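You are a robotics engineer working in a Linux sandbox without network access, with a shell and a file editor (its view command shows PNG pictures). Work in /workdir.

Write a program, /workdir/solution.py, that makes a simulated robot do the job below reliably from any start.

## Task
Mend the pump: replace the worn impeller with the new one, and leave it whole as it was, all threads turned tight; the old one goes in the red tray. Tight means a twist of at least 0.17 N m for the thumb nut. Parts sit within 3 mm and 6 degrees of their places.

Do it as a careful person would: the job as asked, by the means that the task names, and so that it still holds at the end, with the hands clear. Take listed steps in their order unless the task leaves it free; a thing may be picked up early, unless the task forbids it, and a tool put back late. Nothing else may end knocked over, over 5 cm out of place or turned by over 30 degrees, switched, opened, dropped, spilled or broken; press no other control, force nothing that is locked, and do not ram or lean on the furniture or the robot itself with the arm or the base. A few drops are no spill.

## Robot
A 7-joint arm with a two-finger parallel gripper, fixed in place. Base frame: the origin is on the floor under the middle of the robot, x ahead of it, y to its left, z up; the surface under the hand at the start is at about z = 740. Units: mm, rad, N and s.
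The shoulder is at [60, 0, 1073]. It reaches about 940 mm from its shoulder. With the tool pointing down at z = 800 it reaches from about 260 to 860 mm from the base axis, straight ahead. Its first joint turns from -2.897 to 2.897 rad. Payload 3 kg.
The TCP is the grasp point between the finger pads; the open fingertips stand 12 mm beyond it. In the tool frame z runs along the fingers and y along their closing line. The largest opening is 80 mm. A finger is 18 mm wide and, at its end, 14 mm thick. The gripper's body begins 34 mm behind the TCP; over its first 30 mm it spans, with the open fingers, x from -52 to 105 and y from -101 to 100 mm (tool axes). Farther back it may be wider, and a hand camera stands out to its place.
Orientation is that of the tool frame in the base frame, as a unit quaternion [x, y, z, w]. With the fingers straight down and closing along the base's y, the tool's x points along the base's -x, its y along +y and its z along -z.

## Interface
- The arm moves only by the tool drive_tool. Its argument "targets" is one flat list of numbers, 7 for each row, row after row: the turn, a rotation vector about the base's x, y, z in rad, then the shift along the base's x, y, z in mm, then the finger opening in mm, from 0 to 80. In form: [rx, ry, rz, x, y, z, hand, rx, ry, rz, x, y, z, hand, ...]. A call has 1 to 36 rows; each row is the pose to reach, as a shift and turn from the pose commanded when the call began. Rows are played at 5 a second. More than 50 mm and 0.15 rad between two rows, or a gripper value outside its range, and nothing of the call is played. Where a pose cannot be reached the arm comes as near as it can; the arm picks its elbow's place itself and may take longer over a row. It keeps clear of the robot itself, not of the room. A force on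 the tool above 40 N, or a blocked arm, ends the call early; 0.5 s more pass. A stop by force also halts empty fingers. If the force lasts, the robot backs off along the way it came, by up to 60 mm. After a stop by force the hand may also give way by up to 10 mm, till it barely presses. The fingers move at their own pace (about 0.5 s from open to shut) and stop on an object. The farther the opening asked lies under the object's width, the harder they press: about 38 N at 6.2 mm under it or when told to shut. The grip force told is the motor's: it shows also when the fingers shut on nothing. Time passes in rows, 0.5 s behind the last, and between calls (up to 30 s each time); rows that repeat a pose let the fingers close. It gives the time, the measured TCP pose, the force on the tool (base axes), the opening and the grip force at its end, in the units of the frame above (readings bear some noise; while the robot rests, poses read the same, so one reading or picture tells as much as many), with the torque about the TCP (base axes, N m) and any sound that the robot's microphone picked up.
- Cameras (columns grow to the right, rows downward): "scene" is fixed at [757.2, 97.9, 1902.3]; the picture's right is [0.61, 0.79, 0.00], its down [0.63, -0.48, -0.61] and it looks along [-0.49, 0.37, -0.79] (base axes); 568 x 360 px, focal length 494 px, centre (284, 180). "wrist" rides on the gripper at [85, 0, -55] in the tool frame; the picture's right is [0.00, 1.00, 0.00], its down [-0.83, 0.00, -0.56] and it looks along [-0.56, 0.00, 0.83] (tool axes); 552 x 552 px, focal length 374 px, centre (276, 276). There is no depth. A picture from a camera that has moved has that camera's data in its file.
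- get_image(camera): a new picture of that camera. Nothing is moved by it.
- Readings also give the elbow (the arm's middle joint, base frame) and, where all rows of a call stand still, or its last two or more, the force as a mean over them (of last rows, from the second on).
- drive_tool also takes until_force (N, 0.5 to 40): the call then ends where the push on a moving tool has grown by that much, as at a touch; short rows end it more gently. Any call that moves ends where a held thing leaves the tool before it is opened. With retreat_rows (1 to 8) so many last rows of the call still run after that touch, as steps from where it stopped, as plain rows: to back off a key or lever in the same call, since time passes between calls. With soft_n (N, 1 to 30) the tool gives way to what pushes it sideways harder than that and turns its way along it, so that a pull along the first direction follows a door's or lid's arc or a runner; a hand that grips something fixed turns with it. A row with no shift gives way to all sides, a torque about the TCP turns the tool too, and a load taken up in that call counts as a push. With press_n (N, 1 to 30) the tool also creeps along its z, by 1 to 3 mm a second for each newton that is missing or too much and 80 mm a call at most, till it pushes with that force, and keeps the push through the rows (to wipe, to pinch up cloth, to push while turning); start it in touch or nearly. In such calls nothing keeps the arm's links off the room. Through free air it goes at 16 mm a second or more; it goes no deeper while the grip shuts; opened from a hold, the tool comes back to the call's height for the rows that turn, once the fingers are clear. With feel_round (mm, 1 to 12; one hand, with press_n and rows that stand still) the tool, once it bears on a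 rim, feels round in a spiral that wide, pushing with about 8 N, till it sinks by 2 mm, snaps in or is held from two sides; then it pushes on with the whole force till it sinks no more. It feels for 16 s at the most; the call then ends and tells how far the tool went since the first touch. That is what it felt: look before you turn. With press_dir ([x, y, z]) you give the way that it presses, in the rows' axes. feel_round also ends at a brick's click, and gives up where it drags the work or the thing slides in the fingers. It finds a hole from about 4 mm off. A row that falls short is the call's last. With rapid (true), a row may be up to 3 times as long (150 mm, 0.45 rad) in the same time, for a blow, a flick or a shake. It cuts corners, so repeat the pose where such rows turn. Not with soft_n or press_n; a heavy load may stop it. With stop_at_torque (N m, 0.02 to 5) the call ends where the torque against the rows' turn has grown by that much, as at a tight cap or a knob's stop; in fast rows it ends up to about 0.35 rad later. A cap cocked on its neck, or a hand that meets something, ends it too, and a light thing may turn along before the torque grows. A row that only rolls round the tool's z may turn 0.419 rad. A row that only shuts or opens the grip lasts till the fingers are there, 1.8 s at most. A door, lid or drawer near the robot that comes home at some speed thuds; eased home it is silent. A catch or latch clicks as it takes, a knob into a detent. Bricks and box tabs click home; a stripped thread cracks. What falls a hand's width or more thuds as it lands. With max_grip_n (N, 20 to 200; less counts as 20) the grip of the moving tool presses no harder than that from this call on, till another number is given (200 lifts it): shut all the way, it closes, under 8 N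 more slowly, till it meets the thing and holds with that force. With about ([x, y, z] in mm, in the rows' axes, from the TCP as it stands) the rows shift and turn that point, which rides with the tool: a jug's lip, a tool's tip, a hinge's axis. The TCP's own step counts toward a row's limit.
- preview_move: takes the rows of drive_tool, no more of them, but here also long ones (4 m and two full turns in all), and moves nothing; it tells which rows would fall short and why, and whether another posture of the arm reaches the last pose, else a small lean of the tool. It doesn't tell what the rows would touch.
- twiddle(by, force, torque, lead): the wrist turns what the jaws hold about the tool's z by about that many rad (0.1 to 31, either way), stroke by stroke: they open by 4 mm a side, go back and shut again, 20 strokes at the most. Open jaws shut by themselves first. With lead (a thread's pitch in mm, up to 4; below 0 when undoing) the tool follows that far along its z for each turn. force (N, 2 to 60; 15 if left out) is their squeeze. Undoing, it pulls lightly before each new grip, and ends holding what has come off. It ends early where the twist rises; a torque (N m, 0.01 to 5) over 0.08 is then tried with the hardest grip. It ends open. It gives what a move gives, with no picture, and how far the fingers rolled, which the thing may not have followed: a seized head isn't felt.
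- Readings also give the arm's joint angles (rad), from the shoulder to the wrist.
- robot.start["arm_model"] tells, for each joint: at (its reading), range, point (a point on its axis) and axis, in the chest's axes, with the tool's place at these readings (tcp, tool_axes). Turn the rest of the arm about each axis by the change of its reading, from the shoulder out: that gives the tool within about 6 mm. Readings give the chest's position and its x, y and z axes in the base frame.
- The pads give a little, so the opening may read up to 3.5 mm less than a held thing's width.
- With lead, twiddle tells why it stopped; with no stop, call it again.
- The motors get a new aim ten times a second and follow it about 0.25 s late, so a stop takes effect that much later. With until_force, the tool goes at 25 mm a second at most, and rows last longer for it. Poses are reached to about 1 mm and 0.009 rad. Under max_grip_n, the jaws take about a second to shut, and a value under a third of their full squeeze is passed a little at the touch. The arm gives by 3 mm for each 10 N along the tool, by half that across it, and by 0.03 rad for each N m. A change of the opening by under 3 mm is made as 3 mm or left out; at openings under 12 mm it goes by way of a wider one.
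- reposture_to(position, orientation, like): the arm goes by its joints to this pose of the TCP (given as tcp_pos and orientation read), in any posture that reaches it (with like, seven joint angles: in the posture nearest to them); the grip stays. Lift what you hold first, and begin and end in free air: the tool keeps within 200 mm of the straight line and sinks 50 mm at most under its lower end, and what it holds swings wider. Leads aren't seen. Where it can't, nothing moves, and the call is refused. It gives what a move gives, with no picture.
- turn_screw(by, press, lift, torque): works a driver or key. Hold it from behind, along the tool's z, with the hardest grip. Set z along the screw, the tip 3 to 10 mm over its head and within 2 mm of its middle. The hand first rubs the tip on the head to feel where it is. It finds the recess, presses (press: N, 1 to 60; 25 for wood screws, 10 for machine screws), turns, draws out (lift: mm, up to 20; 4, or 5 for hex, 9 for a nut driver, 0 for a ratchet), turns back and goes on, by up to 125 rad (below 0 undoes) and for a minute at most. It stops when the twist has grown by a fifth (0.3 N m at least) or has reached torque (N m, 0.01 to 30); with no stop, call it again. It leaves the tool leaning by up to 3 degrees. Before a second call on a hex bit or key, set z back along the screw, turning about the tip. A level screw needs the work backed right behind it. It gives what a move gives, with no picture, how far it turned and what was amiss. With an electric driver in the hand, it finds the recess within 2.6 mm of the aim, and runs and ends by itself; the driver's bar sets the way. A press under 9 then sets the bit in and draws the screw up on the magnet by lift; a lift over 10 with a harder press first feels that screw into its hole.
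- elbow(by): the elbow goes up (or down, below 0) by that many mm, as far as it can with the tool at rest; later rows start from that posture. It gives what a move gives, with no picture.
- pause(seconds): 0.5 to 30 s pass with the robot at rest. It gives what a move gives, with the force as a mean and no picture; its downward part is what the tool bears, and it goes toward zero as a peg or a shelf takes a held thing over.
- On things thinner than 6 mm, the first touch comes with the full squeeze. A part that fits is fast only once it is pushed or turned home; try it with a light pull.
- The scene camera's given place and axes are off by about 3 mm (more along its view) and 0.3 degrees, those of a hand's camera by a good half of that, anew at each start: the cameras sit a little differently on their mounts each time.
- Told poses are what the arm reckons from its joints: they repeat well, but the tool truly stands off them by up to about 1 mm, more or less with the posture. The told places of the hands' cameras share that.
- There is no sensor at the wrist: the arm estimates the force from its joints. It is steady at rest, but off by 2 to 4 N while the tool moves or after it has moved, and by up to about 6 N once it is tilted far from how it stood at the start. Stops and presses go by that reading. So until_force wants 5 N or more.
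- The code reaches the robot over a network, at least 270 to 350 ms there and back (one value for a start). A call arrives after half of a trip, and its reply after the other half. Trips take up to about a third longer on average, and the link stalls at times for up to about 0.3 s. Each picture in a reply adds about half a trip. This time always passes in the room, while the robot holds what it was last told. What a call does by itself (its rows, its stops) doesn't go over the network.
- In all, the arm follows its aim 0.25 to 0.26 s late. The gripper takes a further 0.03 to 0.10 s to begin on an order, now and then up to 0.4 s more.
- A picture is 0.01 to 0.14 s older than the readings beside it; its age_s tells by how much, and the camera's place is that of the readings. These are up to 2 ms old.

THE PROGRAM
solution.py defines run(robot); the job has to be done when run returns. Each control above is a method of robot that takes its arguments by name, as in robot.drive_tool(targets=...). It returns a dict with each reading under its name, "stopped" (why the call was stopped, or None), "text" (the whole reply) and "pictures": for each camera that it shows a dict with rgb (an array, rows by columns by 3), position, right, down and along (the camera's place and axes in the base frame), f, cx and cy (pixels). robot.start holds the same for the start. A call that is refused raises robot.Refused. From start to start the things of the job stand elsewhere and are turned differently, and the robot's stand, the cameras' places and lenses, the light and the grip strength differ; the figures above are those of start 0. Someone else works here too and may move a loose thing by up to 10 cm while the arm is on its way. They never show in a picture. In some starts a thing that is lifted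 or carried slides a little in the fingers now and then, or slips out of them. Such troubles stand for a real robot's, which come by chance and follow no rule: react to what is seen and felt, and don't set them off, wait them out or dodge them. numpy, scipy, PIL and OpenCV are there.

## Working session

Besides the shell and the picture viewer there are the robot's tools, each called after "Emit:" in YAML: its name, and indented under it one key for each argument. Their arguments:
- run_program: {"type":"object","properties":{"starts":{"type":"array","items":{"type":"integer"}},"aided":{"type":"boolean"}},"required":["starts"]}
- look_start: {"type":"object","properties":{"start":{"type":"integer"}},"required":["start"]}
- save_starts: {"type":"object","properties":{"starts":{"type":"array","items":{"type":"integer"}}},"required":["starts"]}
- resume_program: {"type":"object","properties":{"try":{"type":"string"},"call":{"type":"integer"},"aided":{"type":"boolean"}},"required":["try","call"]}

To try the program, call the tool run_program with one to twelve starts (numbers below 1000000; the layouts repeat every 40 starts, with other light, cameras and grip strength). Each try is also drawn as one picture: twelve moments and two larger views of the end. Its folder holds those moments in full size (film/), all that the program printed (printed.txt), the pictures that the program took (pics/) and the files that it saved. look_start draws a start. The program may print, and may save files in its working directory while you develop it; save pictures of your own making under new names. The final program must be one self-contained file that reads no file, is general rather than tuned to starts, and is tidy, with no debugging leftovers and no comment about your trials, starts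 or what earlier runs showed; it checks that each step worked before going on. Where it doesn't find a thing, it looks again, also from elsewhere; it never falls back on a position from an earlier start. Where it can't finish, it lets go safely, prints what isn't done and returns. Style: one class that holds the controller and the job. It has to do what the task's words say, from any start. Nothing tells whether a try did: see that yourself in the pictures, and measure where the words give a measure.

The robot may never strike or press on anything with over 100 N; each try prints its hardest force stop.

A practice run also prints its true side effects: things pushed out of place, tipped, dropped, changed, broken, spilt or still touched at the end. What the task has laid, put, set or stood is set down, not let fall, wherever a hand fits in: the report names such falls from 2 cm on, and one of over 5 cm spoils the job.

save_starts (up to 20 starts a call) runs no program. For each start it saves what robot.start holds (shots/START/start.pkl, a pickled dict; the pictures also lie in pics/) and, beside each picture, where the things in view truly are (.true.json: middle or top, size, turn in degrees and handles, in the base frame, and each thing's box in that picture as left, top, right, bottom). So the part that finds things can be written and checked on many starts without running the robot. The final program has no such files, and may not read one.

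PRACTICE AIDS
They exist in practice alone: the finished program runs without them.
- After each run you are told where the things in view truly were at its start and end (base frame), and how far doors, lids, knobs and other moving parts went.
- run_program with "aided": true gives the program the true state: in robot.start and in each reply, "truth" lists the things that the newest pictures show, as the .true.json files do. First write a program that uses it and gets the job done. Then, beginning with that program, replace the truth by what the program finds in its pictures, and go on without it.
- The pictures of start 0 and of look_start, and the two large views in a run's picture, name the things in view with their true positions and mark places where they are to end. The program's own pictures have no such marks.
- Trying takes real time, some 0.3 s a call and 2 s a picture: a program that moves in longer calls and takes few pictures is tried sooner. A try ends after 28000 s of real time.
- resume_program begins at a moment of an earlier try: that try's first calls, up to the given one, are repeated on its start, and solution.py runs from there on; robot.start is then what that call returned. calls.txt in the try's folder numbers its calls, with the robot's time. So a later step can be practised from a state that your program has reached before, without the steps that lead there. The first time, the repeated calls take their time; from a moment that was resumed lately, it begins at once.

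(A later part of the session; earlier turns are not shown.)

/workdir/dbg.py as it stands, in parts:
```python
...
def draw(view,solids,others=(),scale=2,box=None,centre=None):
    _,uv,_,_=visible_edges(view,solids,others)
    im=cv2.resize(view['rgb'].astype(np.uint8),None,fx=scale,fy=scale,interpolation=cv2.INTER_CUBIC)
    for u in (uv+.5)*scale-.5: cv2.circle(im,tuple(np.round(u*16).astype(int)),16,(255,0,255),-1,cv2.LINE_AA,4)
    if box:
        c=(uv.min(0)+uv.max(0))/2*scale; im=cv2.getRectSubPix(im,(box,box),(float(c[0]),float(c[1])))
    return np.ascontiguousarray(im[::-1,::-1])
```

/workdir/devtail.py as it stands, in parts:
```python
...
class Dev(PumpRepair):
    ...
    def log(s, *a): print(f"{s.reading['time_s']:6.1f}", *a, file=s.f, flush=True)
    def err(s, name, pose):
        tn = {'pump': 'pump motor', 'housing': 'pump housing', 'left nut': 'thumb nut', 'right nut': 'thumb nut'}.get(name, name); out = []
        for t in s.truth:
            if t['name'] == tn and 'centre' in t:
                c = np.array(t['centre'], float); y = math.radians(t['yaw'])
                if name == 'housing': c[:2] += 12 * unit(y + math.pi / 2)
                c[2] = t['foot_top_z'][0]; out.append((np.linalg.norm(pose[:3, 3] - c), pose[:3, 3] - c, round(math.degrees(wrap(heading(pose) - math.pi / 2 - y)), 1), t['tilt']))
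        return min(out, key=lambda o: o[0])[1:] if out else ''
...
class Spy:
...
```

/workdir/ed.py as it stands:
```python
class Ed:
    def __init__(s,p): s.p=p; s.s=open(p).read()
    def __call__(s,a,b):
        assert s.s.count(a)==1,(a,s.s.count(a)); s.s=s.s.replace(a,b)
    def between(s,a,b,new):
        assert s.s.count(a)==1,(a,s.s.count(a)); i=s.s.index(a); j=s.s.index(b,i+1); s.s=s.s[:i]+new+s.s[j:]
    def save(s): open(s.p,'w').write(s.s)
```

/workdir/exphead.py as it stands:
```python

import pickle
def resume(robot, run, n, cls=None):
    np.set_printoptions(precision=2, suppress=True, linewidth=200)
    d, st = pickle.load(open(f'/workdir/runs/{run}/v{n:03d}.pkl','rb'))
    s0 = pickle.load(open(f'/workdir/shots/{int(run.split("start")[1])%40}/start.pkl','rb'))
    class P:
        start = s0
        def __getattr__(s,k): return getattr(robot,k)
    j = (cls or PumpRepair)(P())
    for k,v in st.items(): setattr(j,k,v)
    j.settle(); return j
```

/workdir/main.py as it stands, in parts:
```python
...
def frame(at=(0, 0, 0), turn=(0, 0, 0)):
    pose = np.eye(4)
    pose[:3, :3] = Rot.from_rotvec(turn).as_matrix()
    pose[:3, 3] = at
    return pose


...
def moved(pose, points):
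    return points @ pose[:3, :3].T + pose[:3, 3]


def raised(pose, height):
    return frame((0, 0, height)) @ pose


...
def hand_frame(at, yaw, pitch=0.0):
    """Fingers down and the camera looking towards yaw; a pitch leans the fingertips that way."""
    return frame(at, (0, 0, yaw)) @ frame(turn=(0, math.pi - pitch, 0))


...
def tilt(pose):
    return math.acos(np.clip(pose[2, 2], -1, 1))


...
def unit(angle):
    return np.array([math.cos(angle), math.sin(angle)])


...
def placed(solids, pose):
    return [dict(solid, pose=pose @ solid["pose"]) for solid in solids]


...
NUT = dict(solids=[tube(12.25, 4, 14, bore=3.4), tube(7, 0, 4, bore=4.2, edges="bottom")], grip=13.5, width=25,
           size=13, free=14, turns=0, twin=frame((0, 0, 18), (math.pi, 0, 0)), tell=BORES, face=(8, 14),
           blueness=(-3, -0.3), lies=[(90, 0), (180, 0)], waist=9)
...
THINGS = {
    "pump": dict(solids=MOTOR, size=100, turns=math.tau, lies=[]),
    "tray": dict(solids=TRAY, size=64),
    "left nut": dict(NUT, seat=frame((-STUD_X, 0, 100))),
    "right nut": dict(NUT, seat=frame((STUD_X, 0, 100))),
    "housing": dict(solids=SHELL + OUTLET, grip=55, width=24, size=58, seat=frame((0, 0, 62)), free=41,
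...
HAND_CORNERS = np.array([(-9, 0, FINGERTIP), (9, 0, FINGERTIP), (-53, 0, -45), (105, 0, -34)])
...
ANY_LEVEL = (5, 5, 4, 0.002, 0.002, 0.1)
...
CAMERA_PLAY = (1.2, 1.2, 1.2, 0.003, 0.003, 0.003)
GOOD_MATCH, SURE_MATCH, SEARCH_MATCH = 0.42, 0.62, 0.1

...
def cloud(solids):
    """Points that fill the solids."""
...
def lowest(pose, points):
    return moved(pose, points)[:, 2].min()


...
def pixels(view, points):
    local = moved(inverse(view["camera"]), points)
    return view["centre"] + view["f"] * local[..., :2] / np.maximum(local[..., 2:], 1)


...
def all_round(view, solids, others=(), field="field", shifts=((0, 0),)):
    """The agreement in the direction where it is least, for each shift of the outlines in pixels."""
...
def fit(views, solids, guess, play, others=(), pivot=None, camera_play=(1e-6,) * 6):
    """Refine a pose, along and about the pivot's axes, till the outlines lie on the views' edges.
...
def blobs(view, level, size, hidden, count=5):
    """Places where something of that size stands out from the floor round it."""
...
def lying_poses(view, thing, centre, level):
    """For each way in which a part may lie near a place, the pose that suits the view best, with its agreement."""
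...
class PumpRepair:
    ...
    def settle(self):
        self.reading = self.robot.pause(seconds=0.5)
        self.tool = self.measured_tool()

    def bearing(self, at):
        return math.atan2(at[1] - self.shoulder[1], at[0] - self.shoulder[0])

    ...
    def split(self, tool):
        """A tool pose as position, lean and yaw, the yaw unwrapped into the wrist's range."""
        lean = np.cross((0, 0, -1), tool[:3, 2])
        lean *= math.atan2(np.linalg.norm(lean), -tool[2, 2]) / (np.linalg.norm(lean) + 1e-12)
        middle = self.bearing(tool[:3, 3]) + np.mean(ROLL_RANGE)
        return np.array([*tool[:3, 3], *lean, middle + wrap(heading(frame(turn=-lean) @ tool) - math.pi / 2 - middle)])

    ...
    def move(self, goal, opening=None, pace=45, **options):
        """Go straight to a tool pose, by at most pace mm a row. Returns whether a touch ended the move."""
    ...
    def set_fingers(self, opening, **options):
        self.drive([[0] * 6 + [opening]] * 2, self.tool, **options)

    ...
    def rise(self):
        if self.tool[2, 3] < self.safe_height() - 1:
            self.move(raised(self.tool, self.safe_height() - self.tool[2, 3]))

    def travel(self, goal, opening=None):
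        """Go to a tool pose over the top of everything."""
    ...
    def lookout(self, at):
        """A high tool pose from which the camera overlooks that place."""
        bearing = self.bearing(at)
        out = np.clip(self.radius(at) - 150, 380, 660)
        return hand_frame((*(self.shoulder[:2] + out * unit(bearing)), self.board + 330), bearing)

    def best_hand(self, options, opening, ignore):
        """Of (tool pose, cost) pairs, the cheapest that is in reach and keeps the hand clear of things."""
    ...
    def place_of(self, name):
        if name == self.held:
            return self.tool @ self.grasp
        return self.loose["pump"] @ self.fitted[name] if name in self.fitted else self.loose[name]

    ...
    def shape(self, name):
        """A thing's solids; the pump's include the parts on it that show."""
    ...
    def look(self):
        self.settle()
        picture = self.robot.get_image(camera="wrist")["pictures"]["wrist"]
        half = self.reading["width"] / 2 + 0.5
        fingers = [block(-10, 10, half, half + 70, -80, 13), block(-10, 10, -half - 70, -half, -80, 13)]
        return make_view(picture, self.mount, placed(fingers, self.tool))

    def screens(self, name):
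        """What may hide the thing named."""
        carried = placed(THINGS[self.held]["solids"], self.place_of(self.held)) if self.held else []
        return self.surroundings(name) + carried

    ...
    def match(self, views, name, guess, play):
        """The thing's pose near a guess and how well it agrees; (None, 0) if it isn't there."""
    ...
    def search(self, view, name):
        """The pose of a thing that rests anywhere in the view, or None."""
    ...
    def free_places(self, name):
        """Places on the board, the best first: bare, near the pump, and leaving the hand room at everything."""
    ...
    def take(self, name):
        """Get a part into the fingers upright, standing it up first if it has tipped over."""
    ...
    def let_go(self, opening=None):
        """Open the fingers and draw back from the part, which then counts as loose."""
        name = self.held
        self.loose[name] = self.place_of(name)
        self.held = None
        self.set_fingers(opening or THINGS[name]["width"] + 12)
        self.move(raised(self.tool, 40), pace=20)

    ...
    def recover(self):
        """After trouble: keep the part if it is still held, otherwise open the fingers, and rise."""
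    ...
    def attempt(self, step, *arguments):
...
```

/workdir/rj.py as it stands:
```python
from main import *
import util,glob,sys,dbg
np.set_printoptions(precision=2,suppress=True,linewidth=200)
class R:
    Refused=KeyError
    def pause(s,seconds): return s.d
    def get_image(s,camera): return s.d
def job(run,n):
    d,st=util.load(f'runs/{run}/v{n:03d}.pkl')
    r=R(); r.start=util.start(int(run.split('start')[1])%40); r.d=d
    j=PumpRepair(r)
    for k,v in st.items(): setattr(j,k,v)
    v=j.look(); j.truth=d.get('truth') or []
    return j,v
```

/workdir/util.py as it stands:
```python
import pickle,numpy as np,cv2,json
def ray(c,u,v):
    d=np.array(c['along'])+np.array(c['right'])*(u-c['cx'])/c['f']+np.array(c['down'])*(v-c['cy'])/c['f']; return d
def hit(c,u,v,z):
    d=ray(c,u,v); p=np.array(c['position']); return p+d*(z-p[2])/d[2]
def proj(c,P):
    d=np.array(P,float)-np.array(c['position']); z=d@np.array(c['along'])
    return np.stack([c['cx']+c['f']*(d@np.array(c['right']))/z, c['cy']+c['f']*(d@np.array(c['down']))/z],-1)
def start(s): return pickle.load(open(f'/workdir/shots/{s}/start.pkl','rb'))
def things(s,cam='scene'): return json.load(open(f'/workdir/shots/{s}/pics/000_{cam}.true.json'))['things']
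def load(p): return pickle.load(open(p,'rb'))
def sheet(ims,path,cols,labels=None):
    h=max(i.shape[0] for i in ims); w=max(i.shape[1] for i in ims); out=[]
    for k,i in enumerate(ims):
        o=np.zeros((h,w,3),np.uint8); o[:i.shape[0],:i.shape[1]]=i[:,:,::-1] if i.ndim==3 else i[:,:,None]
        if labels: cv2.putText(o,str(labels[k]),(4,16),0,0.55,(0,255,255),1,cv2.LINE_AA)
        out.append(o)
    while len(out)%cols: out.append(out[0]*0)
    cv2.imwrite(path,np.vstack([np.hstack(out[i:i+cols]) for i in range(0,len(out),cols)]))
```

```bash
cd /workdir; sed -i 's/return np.array(\[math.cos(angle), math.sin(angle)\])/return np.array([np.cos(angle), np.sin(angle)])/' main.py; OMP_NUM_THREADS=1 timeout 570 python ev5.py 'runs/025_*' 330 'left nut,right nut,new impeller'
```

```text
left nut 109 time 1.8 ok [0.54 0.6  0.61 0.62 0.63 0.64 0.64 0.64 0.64 0.65 0.65 0.66] 39 missed [('start7', 32)]
    025_start1 18 false 0.18 0 (array([201., 606., 763.]), 91) 1.7 133
    025_start11 25 false 0.41 0 (array([ 86., 632., 744.]), 0) 1.7 133
    025_start12 21 false 0.39 0 (array([136., 724., 749.]), 0) 1.9 159
    025_start13 46 false 0.28 0 (array([813.,  60., 750.]), 0) 1.7 160
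    025_start2 21 false 0.39 0 (array([465., 523., 747.]), 0) 1.8 156
    025_start2 30 false 0.32 0 (array([465., 519., 747.]), 0) 1.9 145
    025_start2 34 false 0.35 0 (array([468., 522., 747.]), 0) 1.5 131
    025_start2 44 false 0.34 0 (array([465., 525., 746.]), 0) 1.9 158
    025_start4 22 false 0.37 0 (array([ 19., 693., 750.]), 0) 1.8 164
    025_start4 25 false 0.41 0 (array([ 18., 694., 748.]), 0) 1.8 136
    025_start4 26 false 0.41 0 (array([ 19., 694., 748.]), 0) 1.8 119
    025_start4 38 false 0.36 0 (array([ 20., 694., 748.]), 0) 1.9 166
    025_start5 33 false 0.44 0 (array([584., 154., 748.]), 0) 1.7 121
    025_start5 48 false 0.37 0 (array([585., 154., 750.]), 0) 1.8 164
    025_start6 17 false 0.63 0 (array([ 350., -550.,  748.]), 0) 1.9 162
    025_start6 26 false 0.42 0 (array([ 535., -416.,  749.]), 0) 1.9 138
    025_start6 27 false 0.38 0 (array([ 536., -416.,  750.]), 0) 1.8 120
    025_start6 36 false 0.28 0 (array([ 537., -414.,  751.]), 0) 2.0 177
    025_start7 21 false 0.41 0 (array([478., 596., 748.]), 0) 1.9 158
    025_start7 38 false 0.43 0 (array([478., 597., 748.]), 0) 2.0 165
    025_start7 44 false 0.38 0 (array([478., 599., 748.]), 0) 1.9 159
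    025_start8 18 false 0.31 0 (array([246., 653., 748.]), 0) 1.9 132
    025_start8 26 false 0.37 0 (array([ 27., 588., 749.]), 0) 1.8 117
    025_start9 21 false 0.35 0 (array([ 522., -385.,  745.]), 0) 1.9 154
    025_start9 28 false 0.4 0 (array([ 524., -384.,  746.]), 0) 1.8 132
new impeller 105 time 2.6 ok [0.4  0.45 0.5  0.55 0.55 0.56 0.59 0.6  0.6  0.6  0.62 0.63] 42 missed [('start1', 21), ('start11', 27)]
    025_start1 14 false 0.25 0 (array([316., 600., 766.]), 116) 2.3 53
    025_start11 26 false 0.19 0 (array([259., 579., 766.]), 117) 2.4 133
    025_start22 8 false 0.39 0 (array([127., 664., 774.]), 180) 2.7 329
    025_start7 26 false 0.19 0 (array([475., 474., 770.]), 118) 2.8 117
right nut 116 time 1.8 ok [0.46 0.59 0.65 0.66 0.66 0.67 0.67 0.67 0.67 0.68 0.68 0.68] 37 missed []
    025_start1 31 false 0.37 0 (array([ -9., 588., 749.]), 0) 1.8 118
    025_start1 46 false 0.22 0 (array([205., 614., 760.]), 91) 1.7 46
    025_start13 24 false 0.42 0 (array([812.,  62., 749.]), 0) 1.8 164
    025_start13 36 false 0.32 1 (array([811.,  60., 750.]), 0) 1.7 132
    025_start13 41 false 0.37 0 (array([812.,  62., 749.]), 0) 1.7 154
    025_start2 40 false 0.35 0 (array([462., 527., 747.]), 0) 1.8 133
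    025_start2 44 false 0.34 1 (array([465., 525., 746.]), 0) 1.9 158
    025_start22 22 false 0.38 0 (array([145., 637., 748.]), 0) 1.7 164
    025_start22 34 false 0.37 0 (array([144., 637., 747.]), 0) 1.8 133
    025_start22 38 false 0.36 0 (array([145., 637., 749.]), 0) 1.8 164
    025_start22 39 false 0.44 0 (array([145., 637., 748.]), 0) 1.9 152
    025_start22 58 false 0.41 0 (array([146., 637., 748.]), 0) 1.9 151
    025_start22 60 false 0.27 0 (array([242., 796., 766.]), 180) 2.0 151
    025_start22 61 false 0.27 0 (array([245., 742., 762.]), 180) 1.8 234
    025_start22 84 false 0.22 0 (array([161., 644., 749.]), 0) 1.8 150
    025_start4 22 false 0.37 0 (array([ 19., 693., 750.]), 0) 1.7 164
    025_start5 26 false 0.41 0 (array([585., 156., 747.]), 0) 1.8 119
    025_start7 26 false 0.38 0 (array([478., 597., 748.]), 0) 1.9 117
    025_start7 33 false 0.41 0 (array([478., 599., 749.]), 0) 1.9 120
    025_start7 35 false 0.31 0 (array([475., 597., 748.]), 0) 2.0 176
    025_start7 46 false 0.39 0 (array([478., 597., 748.]), 0) 1.8 151
    025_start9 29 false 0.4 0 (array([ 524., -385.,  745.]), 0) 1.8 132
```

```bash
cd /workdir; OMP_NUM_THREADS=1 timeout 570 python ev5.py 'runs/025_*' 130 'pump,housing,worn impeller'
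```

```text
housing 17 time 6.2 ok [0.6  0.63 0.63 0.66] 4 missed []
pump 72 time 2.8 ok [0.41 0.52 0.57 0.58 0.59 0.59 0.6  0.61 0.61 0.61 0.63 0.64] 42 missed []
    025_start8 56 false 0.67 0 (array([ 72., 626., 748.]), 0) 3.2 157
worn impeller 41 time 2.4 ok [0.52 0.53] 2 missed []
    025_start1 38 false 0.18 1 (array([397., 612., 749.]), 0) 2.3 120
    025_start13 61 false 0.46 0 (array([805.,  68., 766.]), 120) 2.6 150
    025_start8 73 false 0.33 0 (array([361., 587., 766.]), 119) 2.5 154
```

```bash
cd /workdir; sed -i 's/SEARCH_MATCH = 0.42, 0.62, 0.1/SEARCH_MATCH = 0.42, 0.62, 0.46/' main.py
python - <<'EOF'
from ed import Ed
r=Ed('devtail.py')
r("('mount', 'board', 'wood', 'loose', 'fitted', 'held', 'grasp', 'opening', 'room')","('mount', 'board', 'wood', 'loose', 'fitted', 'held', 'grasp', 'opening', 'room', 'handled', 'doubtful')")
r("""        if pose is not None: s.log('   match', name, round(score, 2), pose[:3, 3], 'err', *s.err(name, pose))
        elif play is not ANY_LEVEL:""","""        if s.depth: pass
        elif pose is not None: s.log('   match', name, round(score, 2), pose[:3, 3], 'tilt', round(math.degrees(tilt(pose))), 'err', *s.err(name, pose))
        else:""")
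r("""    def check_grasp(s, view):""","""    def search(s, view, name):
        s.depth = 1; pose = super().search(view, name); s.depth = 0
        s.log('   search', name, *([None] if pose is None else [all_round(view, placed(s.shape(name), pose), s.screens(name)), pose[:3, 3], 'tilt', round(math.degrees(tilt(pose))), 'err', *s.err(name, pose)]))
        return pose
    def feel_neck(s):
        e = super().feel_neck(); s.log('   felt', round(e, 2), 'board seen', round(s.board, 2)); return e
    def turn_up(s):
        s.log('TURN_UP', s.held, s.grasp[:3, 2], s.grasp[:3, 3]); super().turn_up(); s.log('   hand pitch', round(180 - math.degrees(tilt(s.tool))))
    def check_grasp(s, view):""")
r.save()
open('exphead.py','w').write('''
def resume(robot, run, n):
    np.set_printoptions(precision=2, suppress=True, linewidth=200)
    d, st = pickle.load(open(f'/workdir/runs/{run}/v{n:03d}.pkl','rb'))
    spy = Spy(robot); spy.start = pickle.load(open(f'/workdir/shots/{int(run.split("start")[1])%40}/start.pkl','rb'))
    j = spy.job = Dev(spy)
    for k,v in st.items(): setattr(j,k,v)
    j.settle(); return j
''')
open('exp5.py','w').write('''
def run(robot):
    j = resume(robot, '025_start8', 50)
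    name='right nut'
    print(j.held, j.loose.keys(), j.reading['width'])
    j.held=None; j.set_fingers(45); j.rise()
    j.loose[name]=frame((-40,650,j.board)); j.handled.add(name); j.doubtful.add(name)
    j.attempt(j.start_nut,name)
    j.attempt(j.tighten)
''')
EOF
cat main.py devtail.py exphead.py exp5.py > solution.py
```

```text
(no output)
```

Emit:
resume_program:
  try: "025_start8"
  call: 260
  aided: true

```text
start 8: the program ran to its end; ended at 1117 s after 262 calls; force stops 0; side effects: none; picture: runs/031_start8/film.png
truly, at the start (base frame, mm): pump motor middle [73.0, 626.0, 806.0], turned -6.0 degrees; pump seal middle [73.0, 626.0, 808.0], turned -6.0 degrees; new impeller middle [203.0, 563.0, 761.0], turned -175.0 degrees; pump housing middle [72.0, 614.0, 839.0], turned -6.0 degrees; thumb nut middle [25.0, 631.0, 856.0], turned -6.0 degrees; thumb nut middle [121.0, 621.0, 856.0], turned -6.0 degrees; red tray top [371.0, 540.0, 753.0], turned 133.0 degrees; tray middle [371.0, 540.0, 760.0], turned -137.0 degrees; drain pump board middle [182.0, 693.0, 744.0], turned -4.0 degrees
truly, at the end (base frame, mm): pump motor middle [73.0, 626.0, 806.0], turned -5.0 degrees; pump seal middle [73.0, 626.0, 808.0], turned -5.0 degrees; pump housing middle [72.0, 615.0, 839.0], turned -5.0 degrees; thumb nut middle [25.0, 631.0, 857.0], turned 105.0 degrees; thumb nut middle [-101.0, 708.0, 762.0], turned 112.0 degrees; worn impeller middle [370.0, 541.0, 765.0], turned 64.0 degrees; red tray top [371.0, 540.0, 753.0], turned 133.0 degrees; tray middle [371.0, 540.0, 760.0], turned -137.0 degrees
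None dict_keys(['pump', 'tray', 'worn impeller', 'right nut']) 40.9
647 s: the right nut is nowhere to be seen
689 s: the right nut is nowhere to be seen
733 s: the right nut is nowhere to be seen
776 s: the right nut is nowhere to be seen
819 s: the right nut is nowhere to be seen
860 s: the right nut is nowhere to be seen
900 s: the right nut is nowhere to be seen
943 s: the right nut is nowhere to be seen
985 s: the right nut is nowhere to be seen
1028 s: the right nut is nowhere to be seen
1072 s: the right nut is nowhere to be seen
1116 s: the right nut is nowhere to be seen
```

```bash
cd /workdir; cut -c1-190 runs/031_start8/log.txt | head -90
```

```text
 560.8 STEP start_nut right nut
 565.8 LOOK 1 [-18.0, 501.5, 1078.7] w 45.0
 565.8    search right nut [0.73] [-64.66 662.02 764.83] tilt 180 err [-0.66 -1.98 15.83] 70.0 180
 578.4 LOOK 2 [-64.8, 665.3, 887.6] w 42.0
 578.4    match right nut 0.82 [-64.61 665.35 764.74] tilt 180 err [-0.61  1.35 15.74] 70.0 180
 581.6 LOOK 3 [-65.9, 668.5, 797.9] w 42.0
 581.6    match right nut 0.66 [-65.37 666.83 764.59] tilt 180 err [-1.37  2.83 15.59] 70.0 180
 581.6    match right nut 0.74 [-64.38 664.29 763.09] tilt 180 err [-0.38  0.29 14.09] 70.0 180
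 585.3    drive {'until_force': 10} [-65.3, 667.7, 765.6] aim [-65.41 667.47 765.24] F [-1.1, -1.3, 0.0] Tz -0.11 w 42.0 0.0 q7 -3.192  
 586.8    drive {'max_grip_n': 45} [-65.3, 667.6, 765.7] aim [-65.41 667.47 765.24] F [-1.3, -1.0, 0.2] Tz -0.1 w 23.7 43.8 q7 -3.192  
 588.2 TURN_UP right nut [0.42 0.   0.91] [-2.14 -0.    3.35]
 602.8    drive {'until_force': 5} [-107.4, 705.3, 768.1] aim [-107.26  704.52  759.48] F [-0.5, 1.3, 2.0] Tz -0.26 w 23.7 43.7 q7 -0.902 stopped in row 10: the force on the tool changed b 
 605.6    hand pitch 52
 613.3 LOOK 4 [-71.9, 559.5, 1078.4] w 47.7
 613.3    search right nut None
 619.7 LOOK 5 [127.6, 570.9, 1079.1] w 47.7
 619.7    search right nut None
 626.6 LOOK 6 [-32.3, 395.1, 1078.8] w 47.7
 626.6    search right nut None
 633.4 LOOK 7 [-91.5, 641.3, 1079.4] w 47.7
 633.4    search right nut None
 640.0 LOOK 8 [320.0, 512.7, 1078.5] w 47.7
 640.0    search right nut None
 646.6 LOOK 9 [498.1, 372.2, 1077.6] w 47.7
 646.6    search right nut None
 646.6 RECOVER None
 657.4 LOOK 10 [-70.4, 559.4, 1079.3] w 47.7
 657.4    search right nut None
 663.0 LOOK 11 [127.7, 570.6, 1078.5] w 47.7
 663.0    search right nut None
 669.4 LOOK 12 [-32.6, 394.5, 1078.7] w 47.7
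 669.4    search right nut None
 675.3 LOOK 13 [-91.5, 642.2, 1078.6] w 47.7
 675.3    search right nut None
 682.9 LOOK 14 [318.4, 514.5, 1078.8] w 47.7
 682.9    search right nut None
 688.7 LOOK 15 [499.1, 370.8, 1078.1] w 47.7
 688.7    search right nut None
 688.7 RECOVER None
 699.5 LOOK 16 [-71.2, 559.3, 1079.8] w 47.7
 699.5    search right nut None
 705.9 LOOK 17 [128.2, 571.1, 1077.9] w 47.7
 705.9    search right nut None
 712.7 LOOK 18 [-32.5, 394.4, 1078.9] w 47.7
 712.7    search right nut None
 719.3 LOOK 19 [-91.6, 641.9, 1079.7] w 47.7
 719.3    search right nut None
 726.0 LOOK 20 [319.8, 513.5, 1078.7] w 47.7
 726.0    search right nut None
 732.8 LOOK 21 [498.2, 372.7, 1077.4] w 47.7
 732.8    search right nut None
 732.8 RECOVER None
 743.7 LOOK 22 [-71.3, 558.2, 1079.4] w 47.7
 743.7    search right nut None
 750.1 LOOK 23 [127.2, 571.1, 1078.6] w 47.7
 750.1    search right nut None
 756.8 LOOK 24 [-31.3, 394.9, 1079.0] w 47.7
 756.8    search right nut None
 763.4 LOOK 25 [-91.5, 642.1, 1078.8] w 47.7
 763.4    search right nut None
 770.9 LOOK 26 [319.3, 513.3, 1078.6] w 47.7
 770.9    search right nut None
 776.5 LOOK 27 [498.5, 371.4, 1078.1] w 47.7
 776.5    search right nut None
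 776.5 RECOVER None
 786.6 LOOK 28 [-71.6, 559.6, 1078.9] w 47.7
 786.6    search right nut None
 792.3 LOOK 29 [128.1, 571.3, 1078.9] w 47.7
 792.3    search right nut None
 799.0 LOOK 30 [-32.1, 394.0, 1078.4] w 47.7
 799.0    search right nut None
 805.5 LOOK 31 [-92.0, 641.7, 1079.4] w 47.7
 805.5    search right nut None
 812.9 LOOK 32 [319.5, 514.0, 1078.4] w 47.7
 812.9    search right nut None
 818.7 LOOK 33 [498.5, 371.6, 1078.4] w 47.7
 818.7    search right nut None
 818.7 RECOVER None
 829.6 LOOK 34 [-70.8, 558.7, 1079.0] w 47.7
 829.6    search right nut None
 835.3 LOOK 35 [128.0, 570.9, 1078.6] w 47.7
 835.3    search right nut None
 841.1 LOOK 36 [-33.1, 394.6, 1079.0] w 47.7
 841.1    search right nut None
 847.0 LOOK 37 [-90.7, 642.0, 1077.6] w 47.7
 847.0    search right nut None
 854.2 LOOK 38 [318.4, 514.0, 1078.7] w 47.7
 854.2    search right nut None
 859.9 LOOK 39 [498.7, 371.0, 1079.2] w 47.7
 859.9    search right nut None
```

```bash
cd /workdir; python - <<'EOF'
from rj import *
ims=[];L=[]
for n in (4,5,7,10,13,16):
    j,v=job('031_start8',n); name='right nut'
    T=[t for t in j.truth if t['name']=='thumb nut' and t['centre'][2]<800]; print(T)
    if not T: continue
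    c=np.array(T[0]['centre'],float)
    B=blobs(v,j.board,13,j.screens(name)); print(B)
    R=lying_poses(v,THINGS[name],c,j.board)
    for s,p in R:
        q,sc=j.match([v],name,p,ANY_LEVEL)
        print(n,round(s,2),p[:3,3],p[:3,2],sc,None if q is None else (q[:3,3],q[:3,2],all_round(v,placed(NUT['solids'],q))))
    q=fit([v],NUT['solids'],R[0][1],(5,5,4,.1,.1,.1))[0]
    ims.append(dbg.draw(v,placed(NUT['solids'],q),(),7,380)); L.append(str(n))
util.sheet(ims,'tmp/a.png',3,L)
EOF
```

```text
[{'name': 'thumb nut', 'centre': [-101.0, 708.0, 762.0], 'size': [25.0, 25.0, 14.0], 'yaw': 112.0, 'tilt': 90, 'foot_top_z': [748.0, 775.0]}]
[[ 188.54  951.22  755.24]
 [ 216.71  936.06  755.24]
 [ 227.54  953.39  755.24]
 [-101.79  706.39  755.24]
 [ -56.29  977.22  755.24]]
4 0.17 [-108.75  703.23  760.99] [0.94 0.33 0.  ] 0.529977265132242 (array([-108.91,  704.37,  762.18]), array([ 0.93,  0.36, -0.02]), array([0.34]))
4 0.24 [-99.93 708.63 762.74] [-0. -0. -1.] 0 None
[{'name': 'thumb nut', 'centre': [-101.0, 708.0, 762.0], 'size': [25.0, 25.0, 14.0], 'yaw': 112.0, 'tilt': 90, 'foot_top_z': [748.0, 775.0]}]
[[ 174.63  956.85  755.24]
 [ 209.29 1067.35  755.24]
 [ 243.96 1045.69  755.24]
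 [ 226.63  959.02  755.24]
 [ 241.79 1013.19  755.24]]
5 0.17 [-94.85 699.87 760.99] [-0.83  0.56  0.  ] 0 None
5 0.2 [-104.7   710.9   762.74] [-0.  0. -1.] 0 None
[{'name': 'thumb nut', 'centre': [-101.0, 708.0, 762.0], 'size': [25.0, 25.0, 14.0], 'yaw': 112.0, 'tilt': 90, 'foot_top_z': [748.0, 775.0]}]
[[ 193.44  994.23  755.24]
 [ 173.94  950.89  755.24]
 [ 199.94 1026.73  755.24]
 [  33.1   996.39  755.24]
 [-172.73 1113.39  755.24]]
7 0.15 [-110.33  704.63  760.99] [0.94 0.33 0.  ] 0 None
7 0.21 [-102.    706.29  762.74] [-0.  0. -1.] 0 None
[{'name': 'thumb nut', 'centre': [-101.0, 708.0, 762.0], 'size': [25.0, 25.0, 14.0], 'yaw': 112.0, 'tilt': 90, 'foot_top_z': [748.0, 775.0]}]
[[ 188.87  951.53  755.24]
 [ 225.7   953.69  755.24]
 [ 221.37  938.53  755.24]
 [-101.46  706.69  755.24]
 [ -53.8   977.53  755.24]]
10 0.18 [-108.76  703.23  760.99] [0.94 0.33 0.  ] 0.5115890503647639 (array([-108.72,  704.34,  761.89]), array([ 0.93,  0.37, -0.01]), array([0.34]))
10 0.24 [-101.58  706.18  762.74] [ 0.  0. -1.] 0 None
[{'name': 'thumb nut', 'centre': [-101.0, 708.0, 762.0], 'size': [25.0, 25.0, 14.0], 'yaw': 112.0, 'tilt': 90, 'foot_top_z': [748.0, 775.0]}]
[[ 191.32  996.24  755.24]
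 [ 171.82  950.74  755.24]
 [  33.15  996.24  755.24]
 [ 199.99 1028.74  755.24]
 [  85.15 1017.91  755.24]]
13 0.18 [-109.51  704.63  760.99] [0.94 0.33 0.  ] 0 None
13 0.25 [-102.01  705.48  762.74] [-0.  0. -1.] 0 None
[{'name': 'thumb nut', 'centre': [-101.0, 708.0, 762.0], 'size': [25.0, 25.0, 14.0], 'yaw': 112.0, 'tilt': 90, 'foot_top_z': [748.0, 775.0]}]
[[ 183.76  957.02  755.24]
 [ 235.76  957.02  755.24]
 [ 218.43  935.35  755.24]
 [ -52.4   980.85  755.24]
 [-102.24  705.68  755.24]]
16 0.18 [-108.76  703.23  760.99] [0.94 0.33 0.  ] 0.5387229163303602 (array([-108.95,  704.26,  762.  ]), array([0.93, 0.37, 0.01]), array([0.37]))
16 0.23 [-100.75  707.82  762.74] [-0. -0. -1.] 0 None
```

View /workdir/tmp/a.png

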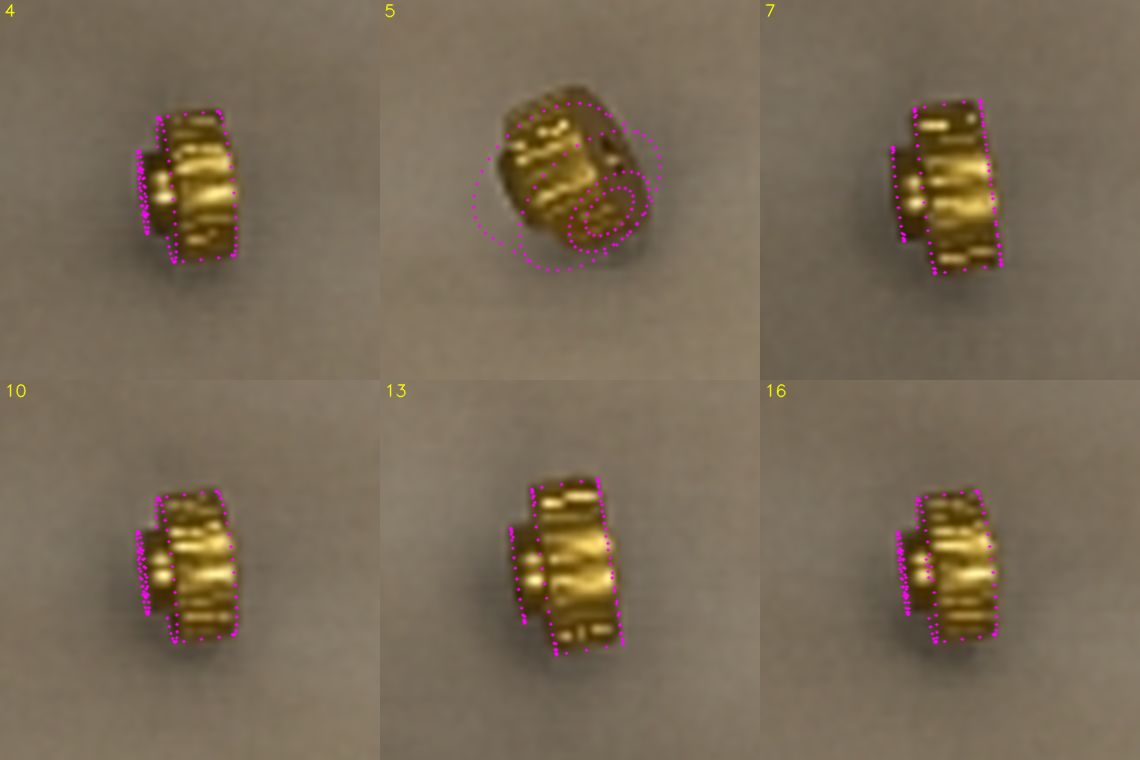

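```bash
cd /workdir; cat > at.py <<'EOF'
import sys,re,glob,util
def call_of(run,n):
    d,_=util.load(f'runs/{run}/v{n:03d}.pkl'); k=0
    for l in open(f'runs/{run}/calls.txt'):
        if 'get_image' in l:
            k+=1
            if k==n: return l.strip()
if __name__=='__main__':
    for run in sys.argv[2:]:
        for f in sorted(glob.glob(f'runs/{run}/v*.pkl')):
            d,st=util.load(f)
            if eval(sys.argv[1],dict(st,d=d)): n=int(f[-7:-4]); print(run,n,call_of(run,n)); break
EOF
head -5 runs/025_start7/calls.txt; python at.py "'housing' in loose and held is None" 025_start7 025_start2 025_start13 025_start12 025_start1 025_start6
cat > exp6.py <<'EOF'
def knock(j,name,rng,height=12):
    def grips(name):
        pose=j.place_of(name); at=moved(pose,np.array([0,0,THINGS[name]['grip']]))
        o=[(hand_frame(at,j.bearing(at)+t,p),abs(t-1.2)-10*p) for t in np.arange(-0.9,3,0.2) for p in (0,0.2,0.3,0.42)]
        return [(raised(t,max(0,j.board+1.5-lowest(t,HAND_CORNERS))),c) for t,c in o]
    j.upright_grips=grips; j.take(name); del j.upright_grips
    points=cloud(THINGS[name]['solids']); options=[]
    for rank,at in enumerate(j.free_places(name)[:800:20]):
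        tool=hand_frame((0,0,0),j.bearing(at)+rng.uniform(1.4,2.2),-1.08); part=tool@j.grasp
        tool=frame((*(at-moved(part,points.mean(0))[:2]),j.board+height-lowest(part,points)))@tool
        options.append((raised(tool,max(0,j.board+3-lowest(tool,HAND_CORNERS))),0.1*rank))
    hand=j.best_hand(options,70,name); j.travel(raised(hand,25)); j.move(hand,pace=5,until_force=6)
    j.let_go(75); j.doubtful.add(name)
def shots(j,name,rng):
    j.travel(j.lookout(j.loose[name][:2,3])); j.look()
    tn={'housing':'pump housing','left nut':'thumb nut','right nut':'thumb nut'}.get(name,name)
    T=sorted([t for t in j.truth if t['name']==tn],key=lambda t:np.hypot(*(np.array(t['centre'][:2])-j.loose[name][:2,3])))
    print(name,j.n,T[:1])
    if not T: return
    c=np.array(T[0]['centre'],float); j.loose[name]=frame((*c[:2],j.board))
    for h in (210,140,140,140,55,55):
        off=rng.uniform(-1,1,2)*h*0.15
        try: j.travel(j.best_hand([(hand_frame((*(c[:2]+off),j.board+h+40*(name=='housing')),j.bearing(c)+t),rng.uniform(0,3)) for t in np.arange(-1.5,3,0.5)],60,name),60); j.look()
        except RuntimeError as e: print(e)
def run(robot):
    j = resume(robot, RUN, N); rng=np.random.default_rng(N+len(RUN)+int(RUN[9:]))
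    for name in ('worn impeller','new impeller','left nut','right nut','housing'):
        try: knock(j,name,rng,rng.choice([5,40])); shots(j,name,rng)
        except RuntimeError as e: print(name,e); j.recover()
EOF
cat > mk.sh <<'EOF'
#!/bin/bash
cat main.py devtail.py exphead.py $1 > solution.py; echo "RUN,N='$2',$3" >> solution.py
EOF
chmod +x mk.sh
```

```text
1 2.5 s reposture_to
2 4.0 s pause
3 4.3 s get_image
4 8.4 s drive_tool
5 9.8 s pause
025_start7 24 125 306.8 s get_image
025_start2 24 123 308.3 s get_image
025_start13 26 135 314.2 s get_image
025_start12 24 123 304.4 s get_image
025_start1 29 153 337.2 s get_image
025_start6 25 135 313.4 s get_image
```

```bash
cd /workdir; ./mk.sh exp6.py 025_start7 24
```

```text
(no output)
```

Emit:
resume_program:
  try: "025_start7"
  call: 125
  aided: true

```text
start 7: the program ran to its end; ended at 508 s after 127 calls; force stops 0; side effects: none; picture: runs/032_start7/film.png
truly, at the start (base frame, mm): pump motor middle [535.0, 579.0, 806.0], turned -65.0 degrees; pump seal middle [535.0, 579.0, 808.0], turned -65.0 degrees; new impeller middle [478.0, 461.0, 761.0], turned -72.0 degrees; pump housing middle [524.0, 574.0, 839.0], turned -65.0 degrees; thumb nut middle [515.0, 622.0, 856.0], turned -65.0 degrees; thumb nut middle [556.0, 536.0, 856.0], turned -65.0 degrees; red tray top [742.0, 327.0, 753.0], turned 82.0 degrees
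truly, at the end (base frame, mm): pump motor middle [534.0, 580.0, 806.0], turned -64.0 degrees; pump seal middle [534.0, 579.0, 808.0], turned -64.0 degrees; new impeller middle [602.0, 344.0, 762.0], turned 34.0 degrees; pump housing middle [324.0, 632.0, 777.0], turned -27.0 degrees; thumb nut middle [545.0, 353.0, 756.0], turned 171.0 degrees; thumb nut middle [634.0, 443.0, 756.0], turned -52.0 degrees; worn impeller middle [611.0, 269.0, 762.0], turned 0.0 degrees; red tray top [742.0, 327.0, 753.0], turned 82.0 degrees; drain pump board middle [584.0, 535.0, 744.0], turned -43.0 degrees; tray middle [742.0, 327.0, 760.0], turned 172.0 degrees; drain pump leaflet middle [840.0, 765.0, 873.0], turned -45.0 degrees
worn impeller 3 [{'name': 'worn impeller', 'centre': [611.0, 269.0, 762.0], 'size': [36.0, 36.0, 25.0], 'yaw': 0.0, 'tilt': 0, 'foot_top_z': [749.0, 774.0]}]
new impeller 13 [{'name': 'new impeller', 'centre': [602.0, 344.0, 762.0], 'size': [36.0, 36.0, 25.0], 'yaw': 34.0, 'tilt': 0, 'foot_top_z': [749.0, 774.0]}]
left nut a pose was out of reach
right nut a pose was out of reach
housing a pose was out of reach
```

```bash
cd /workdir; ./mk.sh exp6.py 025_start2 24
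```

```text
(no output)
```

Emit:
resume_program:
  try: "025_start2"
  call: 123
  aided: true

```text
start 2: the program ran to its end; ended at 697 s after 250 calls; force stops 0; side effects: none; picture: runs/033_start2/film.png
truly, at the start (base frame, mm): pump motor middle [525.0, 517.0, 806.0], turned -52.0 degrees; pump seal middle [525.0, 517.0, 808.0], turned -52.0 degrees; new impeller middle [465.0, 378.0, 761.0], turned 64.0 degrees; pump housing middle [516.0, 509.0, 839.0], turned -52.0 degrees; thumb nut middle [496.0, 555.0, 856.0], turned -52.0 degrees; thumb nut middle [555.0, 479.0, 856.0], turned -52.0 degrees; red tray top [626.0, 343.0, 753.0], turned -99.0 degrees
truly, at the end (base frame, mm): pump motor middle [525.0, 516.0, 806.0], turned -53.0 degrees; pump seal middle [525.0, 516.0, 808.0], turned -53.0 degrees; new impeller middle [217.0, 642.0, 762.0], turned 57.0 degrees; pump housing middle [351.0, 612.0, 788.0], turned 75.0 degrees; thumb nut middle [684.0, 210.0, 756.0], turned -18.0 degrees; thumb nut middle [486.0, 318.0, 756.0], turned 120.0 degrees; worn impeller middle [301.0, 718.0, 761.0], turned 100.0 degrees; red tray top [626.0, 343.0, 753.0], turned -99.0 degrees; drain pump board middle [555.0, 490.0, 744.0], turned -45.0 degrees; tray middle [626.0, 343.0, 760.0], turned -9.0 degrees; drain pump leaflet middle [792.0, 715.0, 873.0], turned -46.0 degrees
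worn impeller 3 [{'name': 'worn impeller', 'centre': [301.0, 718.0, 761.0], 'size': [36.0, 36.0, 25.0], 'yaw': 100.0, 'tilt': 119, 'foot_top_z': [733.0, 789.0]}]
new impeller 13 [{'name': 'new impeller', 'centre': [217.0, 642.0, 762.0], 'size': [36.0, 36.0, 25.0], 'yaw': 57.0, 'tilt': 110, 'foot_top_z': [734.0, 790.0]}]
left nut 23 [{'name': 'thumb nut', 'centre': [684.0, 210.0, 756.0], 'size': [25.0, 25.0, 14.0], 'yaw': -18.0, 'tilt': 180, 'foot_top_z': [749.0, 763.0]}]
right nut 33 [{'name': 'thumb nut', 'centre': [486.0, 318.0, 756.0], 'size': [25.0, 25.0, 14.0], 'yaw': 120.0, 'tilt': 180, 'foot_top_z': [749.0, 763.0]}]
housing 43 [{'name': 'pump housing', 'centre': [351.0, 612.0, 788.0], 'size': [112.0, 80.0, 56.0], 'yaw': 75.0, 'tilt': 90, 'foot_top_z': [728.0, 848.0]}]
```

```bash
cd /workdir; grep -n "SHORT" -B3 runs/032_start7/log.txt | cut -c1-200 | head -20; grep -n "hand pitch\|drive {'until_force': 6" runs/032_start7/log.txt runs/033_start2/log.txt | cut -c1-200; tail -30 runs/032_start7/calls.txt | head -12; python - <<'EOF'
from rj import *
ims=[];L=[]
for n0,name in ((3,'worn impeller'),(13,'new impeller'),(43,'pump housing')):
  for n in (n0,n0+2,n0+3,n0+5,n0+6):
    j,v=job('033_start2',n)
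    T=[t for t in j.truth if t['name']==name]
    if not T: continue
    c=np.array(T[0]['centre'],float); u=pixels(v,c); d=np.linalg.norm(v['camera'][:3,3]-c)
    w=int(v['f']*(140 if 'hous' in name else 70)/d)
    ims.append(cv2.resize(cv2.getRectSubPix(v['rgb'].astype(np.uint8),(w,w),tuple(map(float,u)))[::-1,::-1],(300,300),interpolation=cv2.INTER_CUBIC)); L.append(str(n))
util.sheet(ims,'tmp/a.png',5,L)
EOF
```

```text
40- 491.3    drive {'max_grip_n': 45} [553.5, 406.8, 764.9] aim [553.68 407.47 764.82] F [0.2, 0.6, -1.0] Tz -0.07 w 24.0 35.2 q7 0.89  
41- 494.0 LOOK 22 [553.2, 407.6, 779.9] w 24.0
42- 494.0    grasp left nut 0.74 [ 5.41 -0.36 15.99] tilt 0.006 err [ 0.65  0.49 -0.9 ] 164.2 0
43: 500.7    drive {} [495.7, 425.7, 897.1] aim [460.94 439.21 897.2 ] F [0.8, 2.1, -1.7] Tz -0.29 w 24.0 35.2 q7 0.185  SHORT
44- 500.7 RECOVER left nut
45: 504.0    drive {} [555.7, 431.3, 897.6] aim [634.97 442.53 897.2 ] F [-0.8, 1.7, -0.9] Tz -0.05 w 41.0 0.1 q7 -0.11  SHORT
46- 504.0 RECOVER left nut
47: 506.6    drive {} [554.0, 432.9, 897.7] aim [329.23 642.17 924.16] F [-0.2, 1.3, -0.4] Tz -0.13 w 41.0 0.1 q7 -0.112  SHORT
runs/032_start7/log.txt:9: 337.2    drive {'until_force': 6} [583.0, 305.5, 810.2] aim [582.84 305.18 809.47] F [2.0, 2.7, -0.9] Tz -0.5 w 13.1 35.0 q7 -0.656  
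runs/032_start7/log.txt:26: 420.8    drive {'until_force': 6} [562.0, 363.8, 807.4] aim [561.99 363.88 807.5 ] F [1.8, 0.1, -1.5] Tz -0.34 w 12.6 35.0 q7 -0.965  
runs/033_start2/log.txt:9: 339.6    drive {'until_force': 6} [295.2, 710.1, 776.3] aim [295.56 710.69 775.83] F [0.5, 0.7, 1.9] Tz 0.12 w 12.8 38.6 q7 -1.005  
runs/033_start2/log.txt:26: 422.3    drive {'until_force': 6} [216.0, 641.4, 775.9] aim [216.01 641.61 775.83] F [-2.2, 1.8, 3.1] Tz 0.05 w 12.6 38.4 q7 -0.908  
runs/033_start2/log.txt:43: 498.7    drive {'until_force': 6} [691.2, 199.8, 802.9] aim [690.81 199.57 803.04] F [0.0, 1.2, 2.9] Tz -0.02 w 23.8 39.0 q7 -1.347  
runs/033_start2/log.txt:60: 576.3    drive {'until_force': 6} [499.0, 305.2, 775.7] aim [499.14 305.72 775.83] F [-0.8, 0.8, 3.8] Tz 0.14 w 23.8 39.3 q7 -1.354  
runs/033_start2/log.txt:77: 657.1    drive {'until_force': 6} [288.7, 556.6, 807.7] aim [288.49 555.87 808.21] F [-1.1, 0.4, 2.3] Tz 0.12 w 23.2 39.1 q7 -0.696  
223 461.8 s drive_tool
224 467.0 s drive_tool
225 469.0 s drive_tool
226 470.3 s drive_tool
227 471.6 s pause
228 472.0 s get_image
229 473.2 s drive_tool
230 474.6 s pause
231 474.9 s get_image
232 476.4 s drive_tool
233 480.6 s drive_tool
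234 481.6 s drive_tool
```

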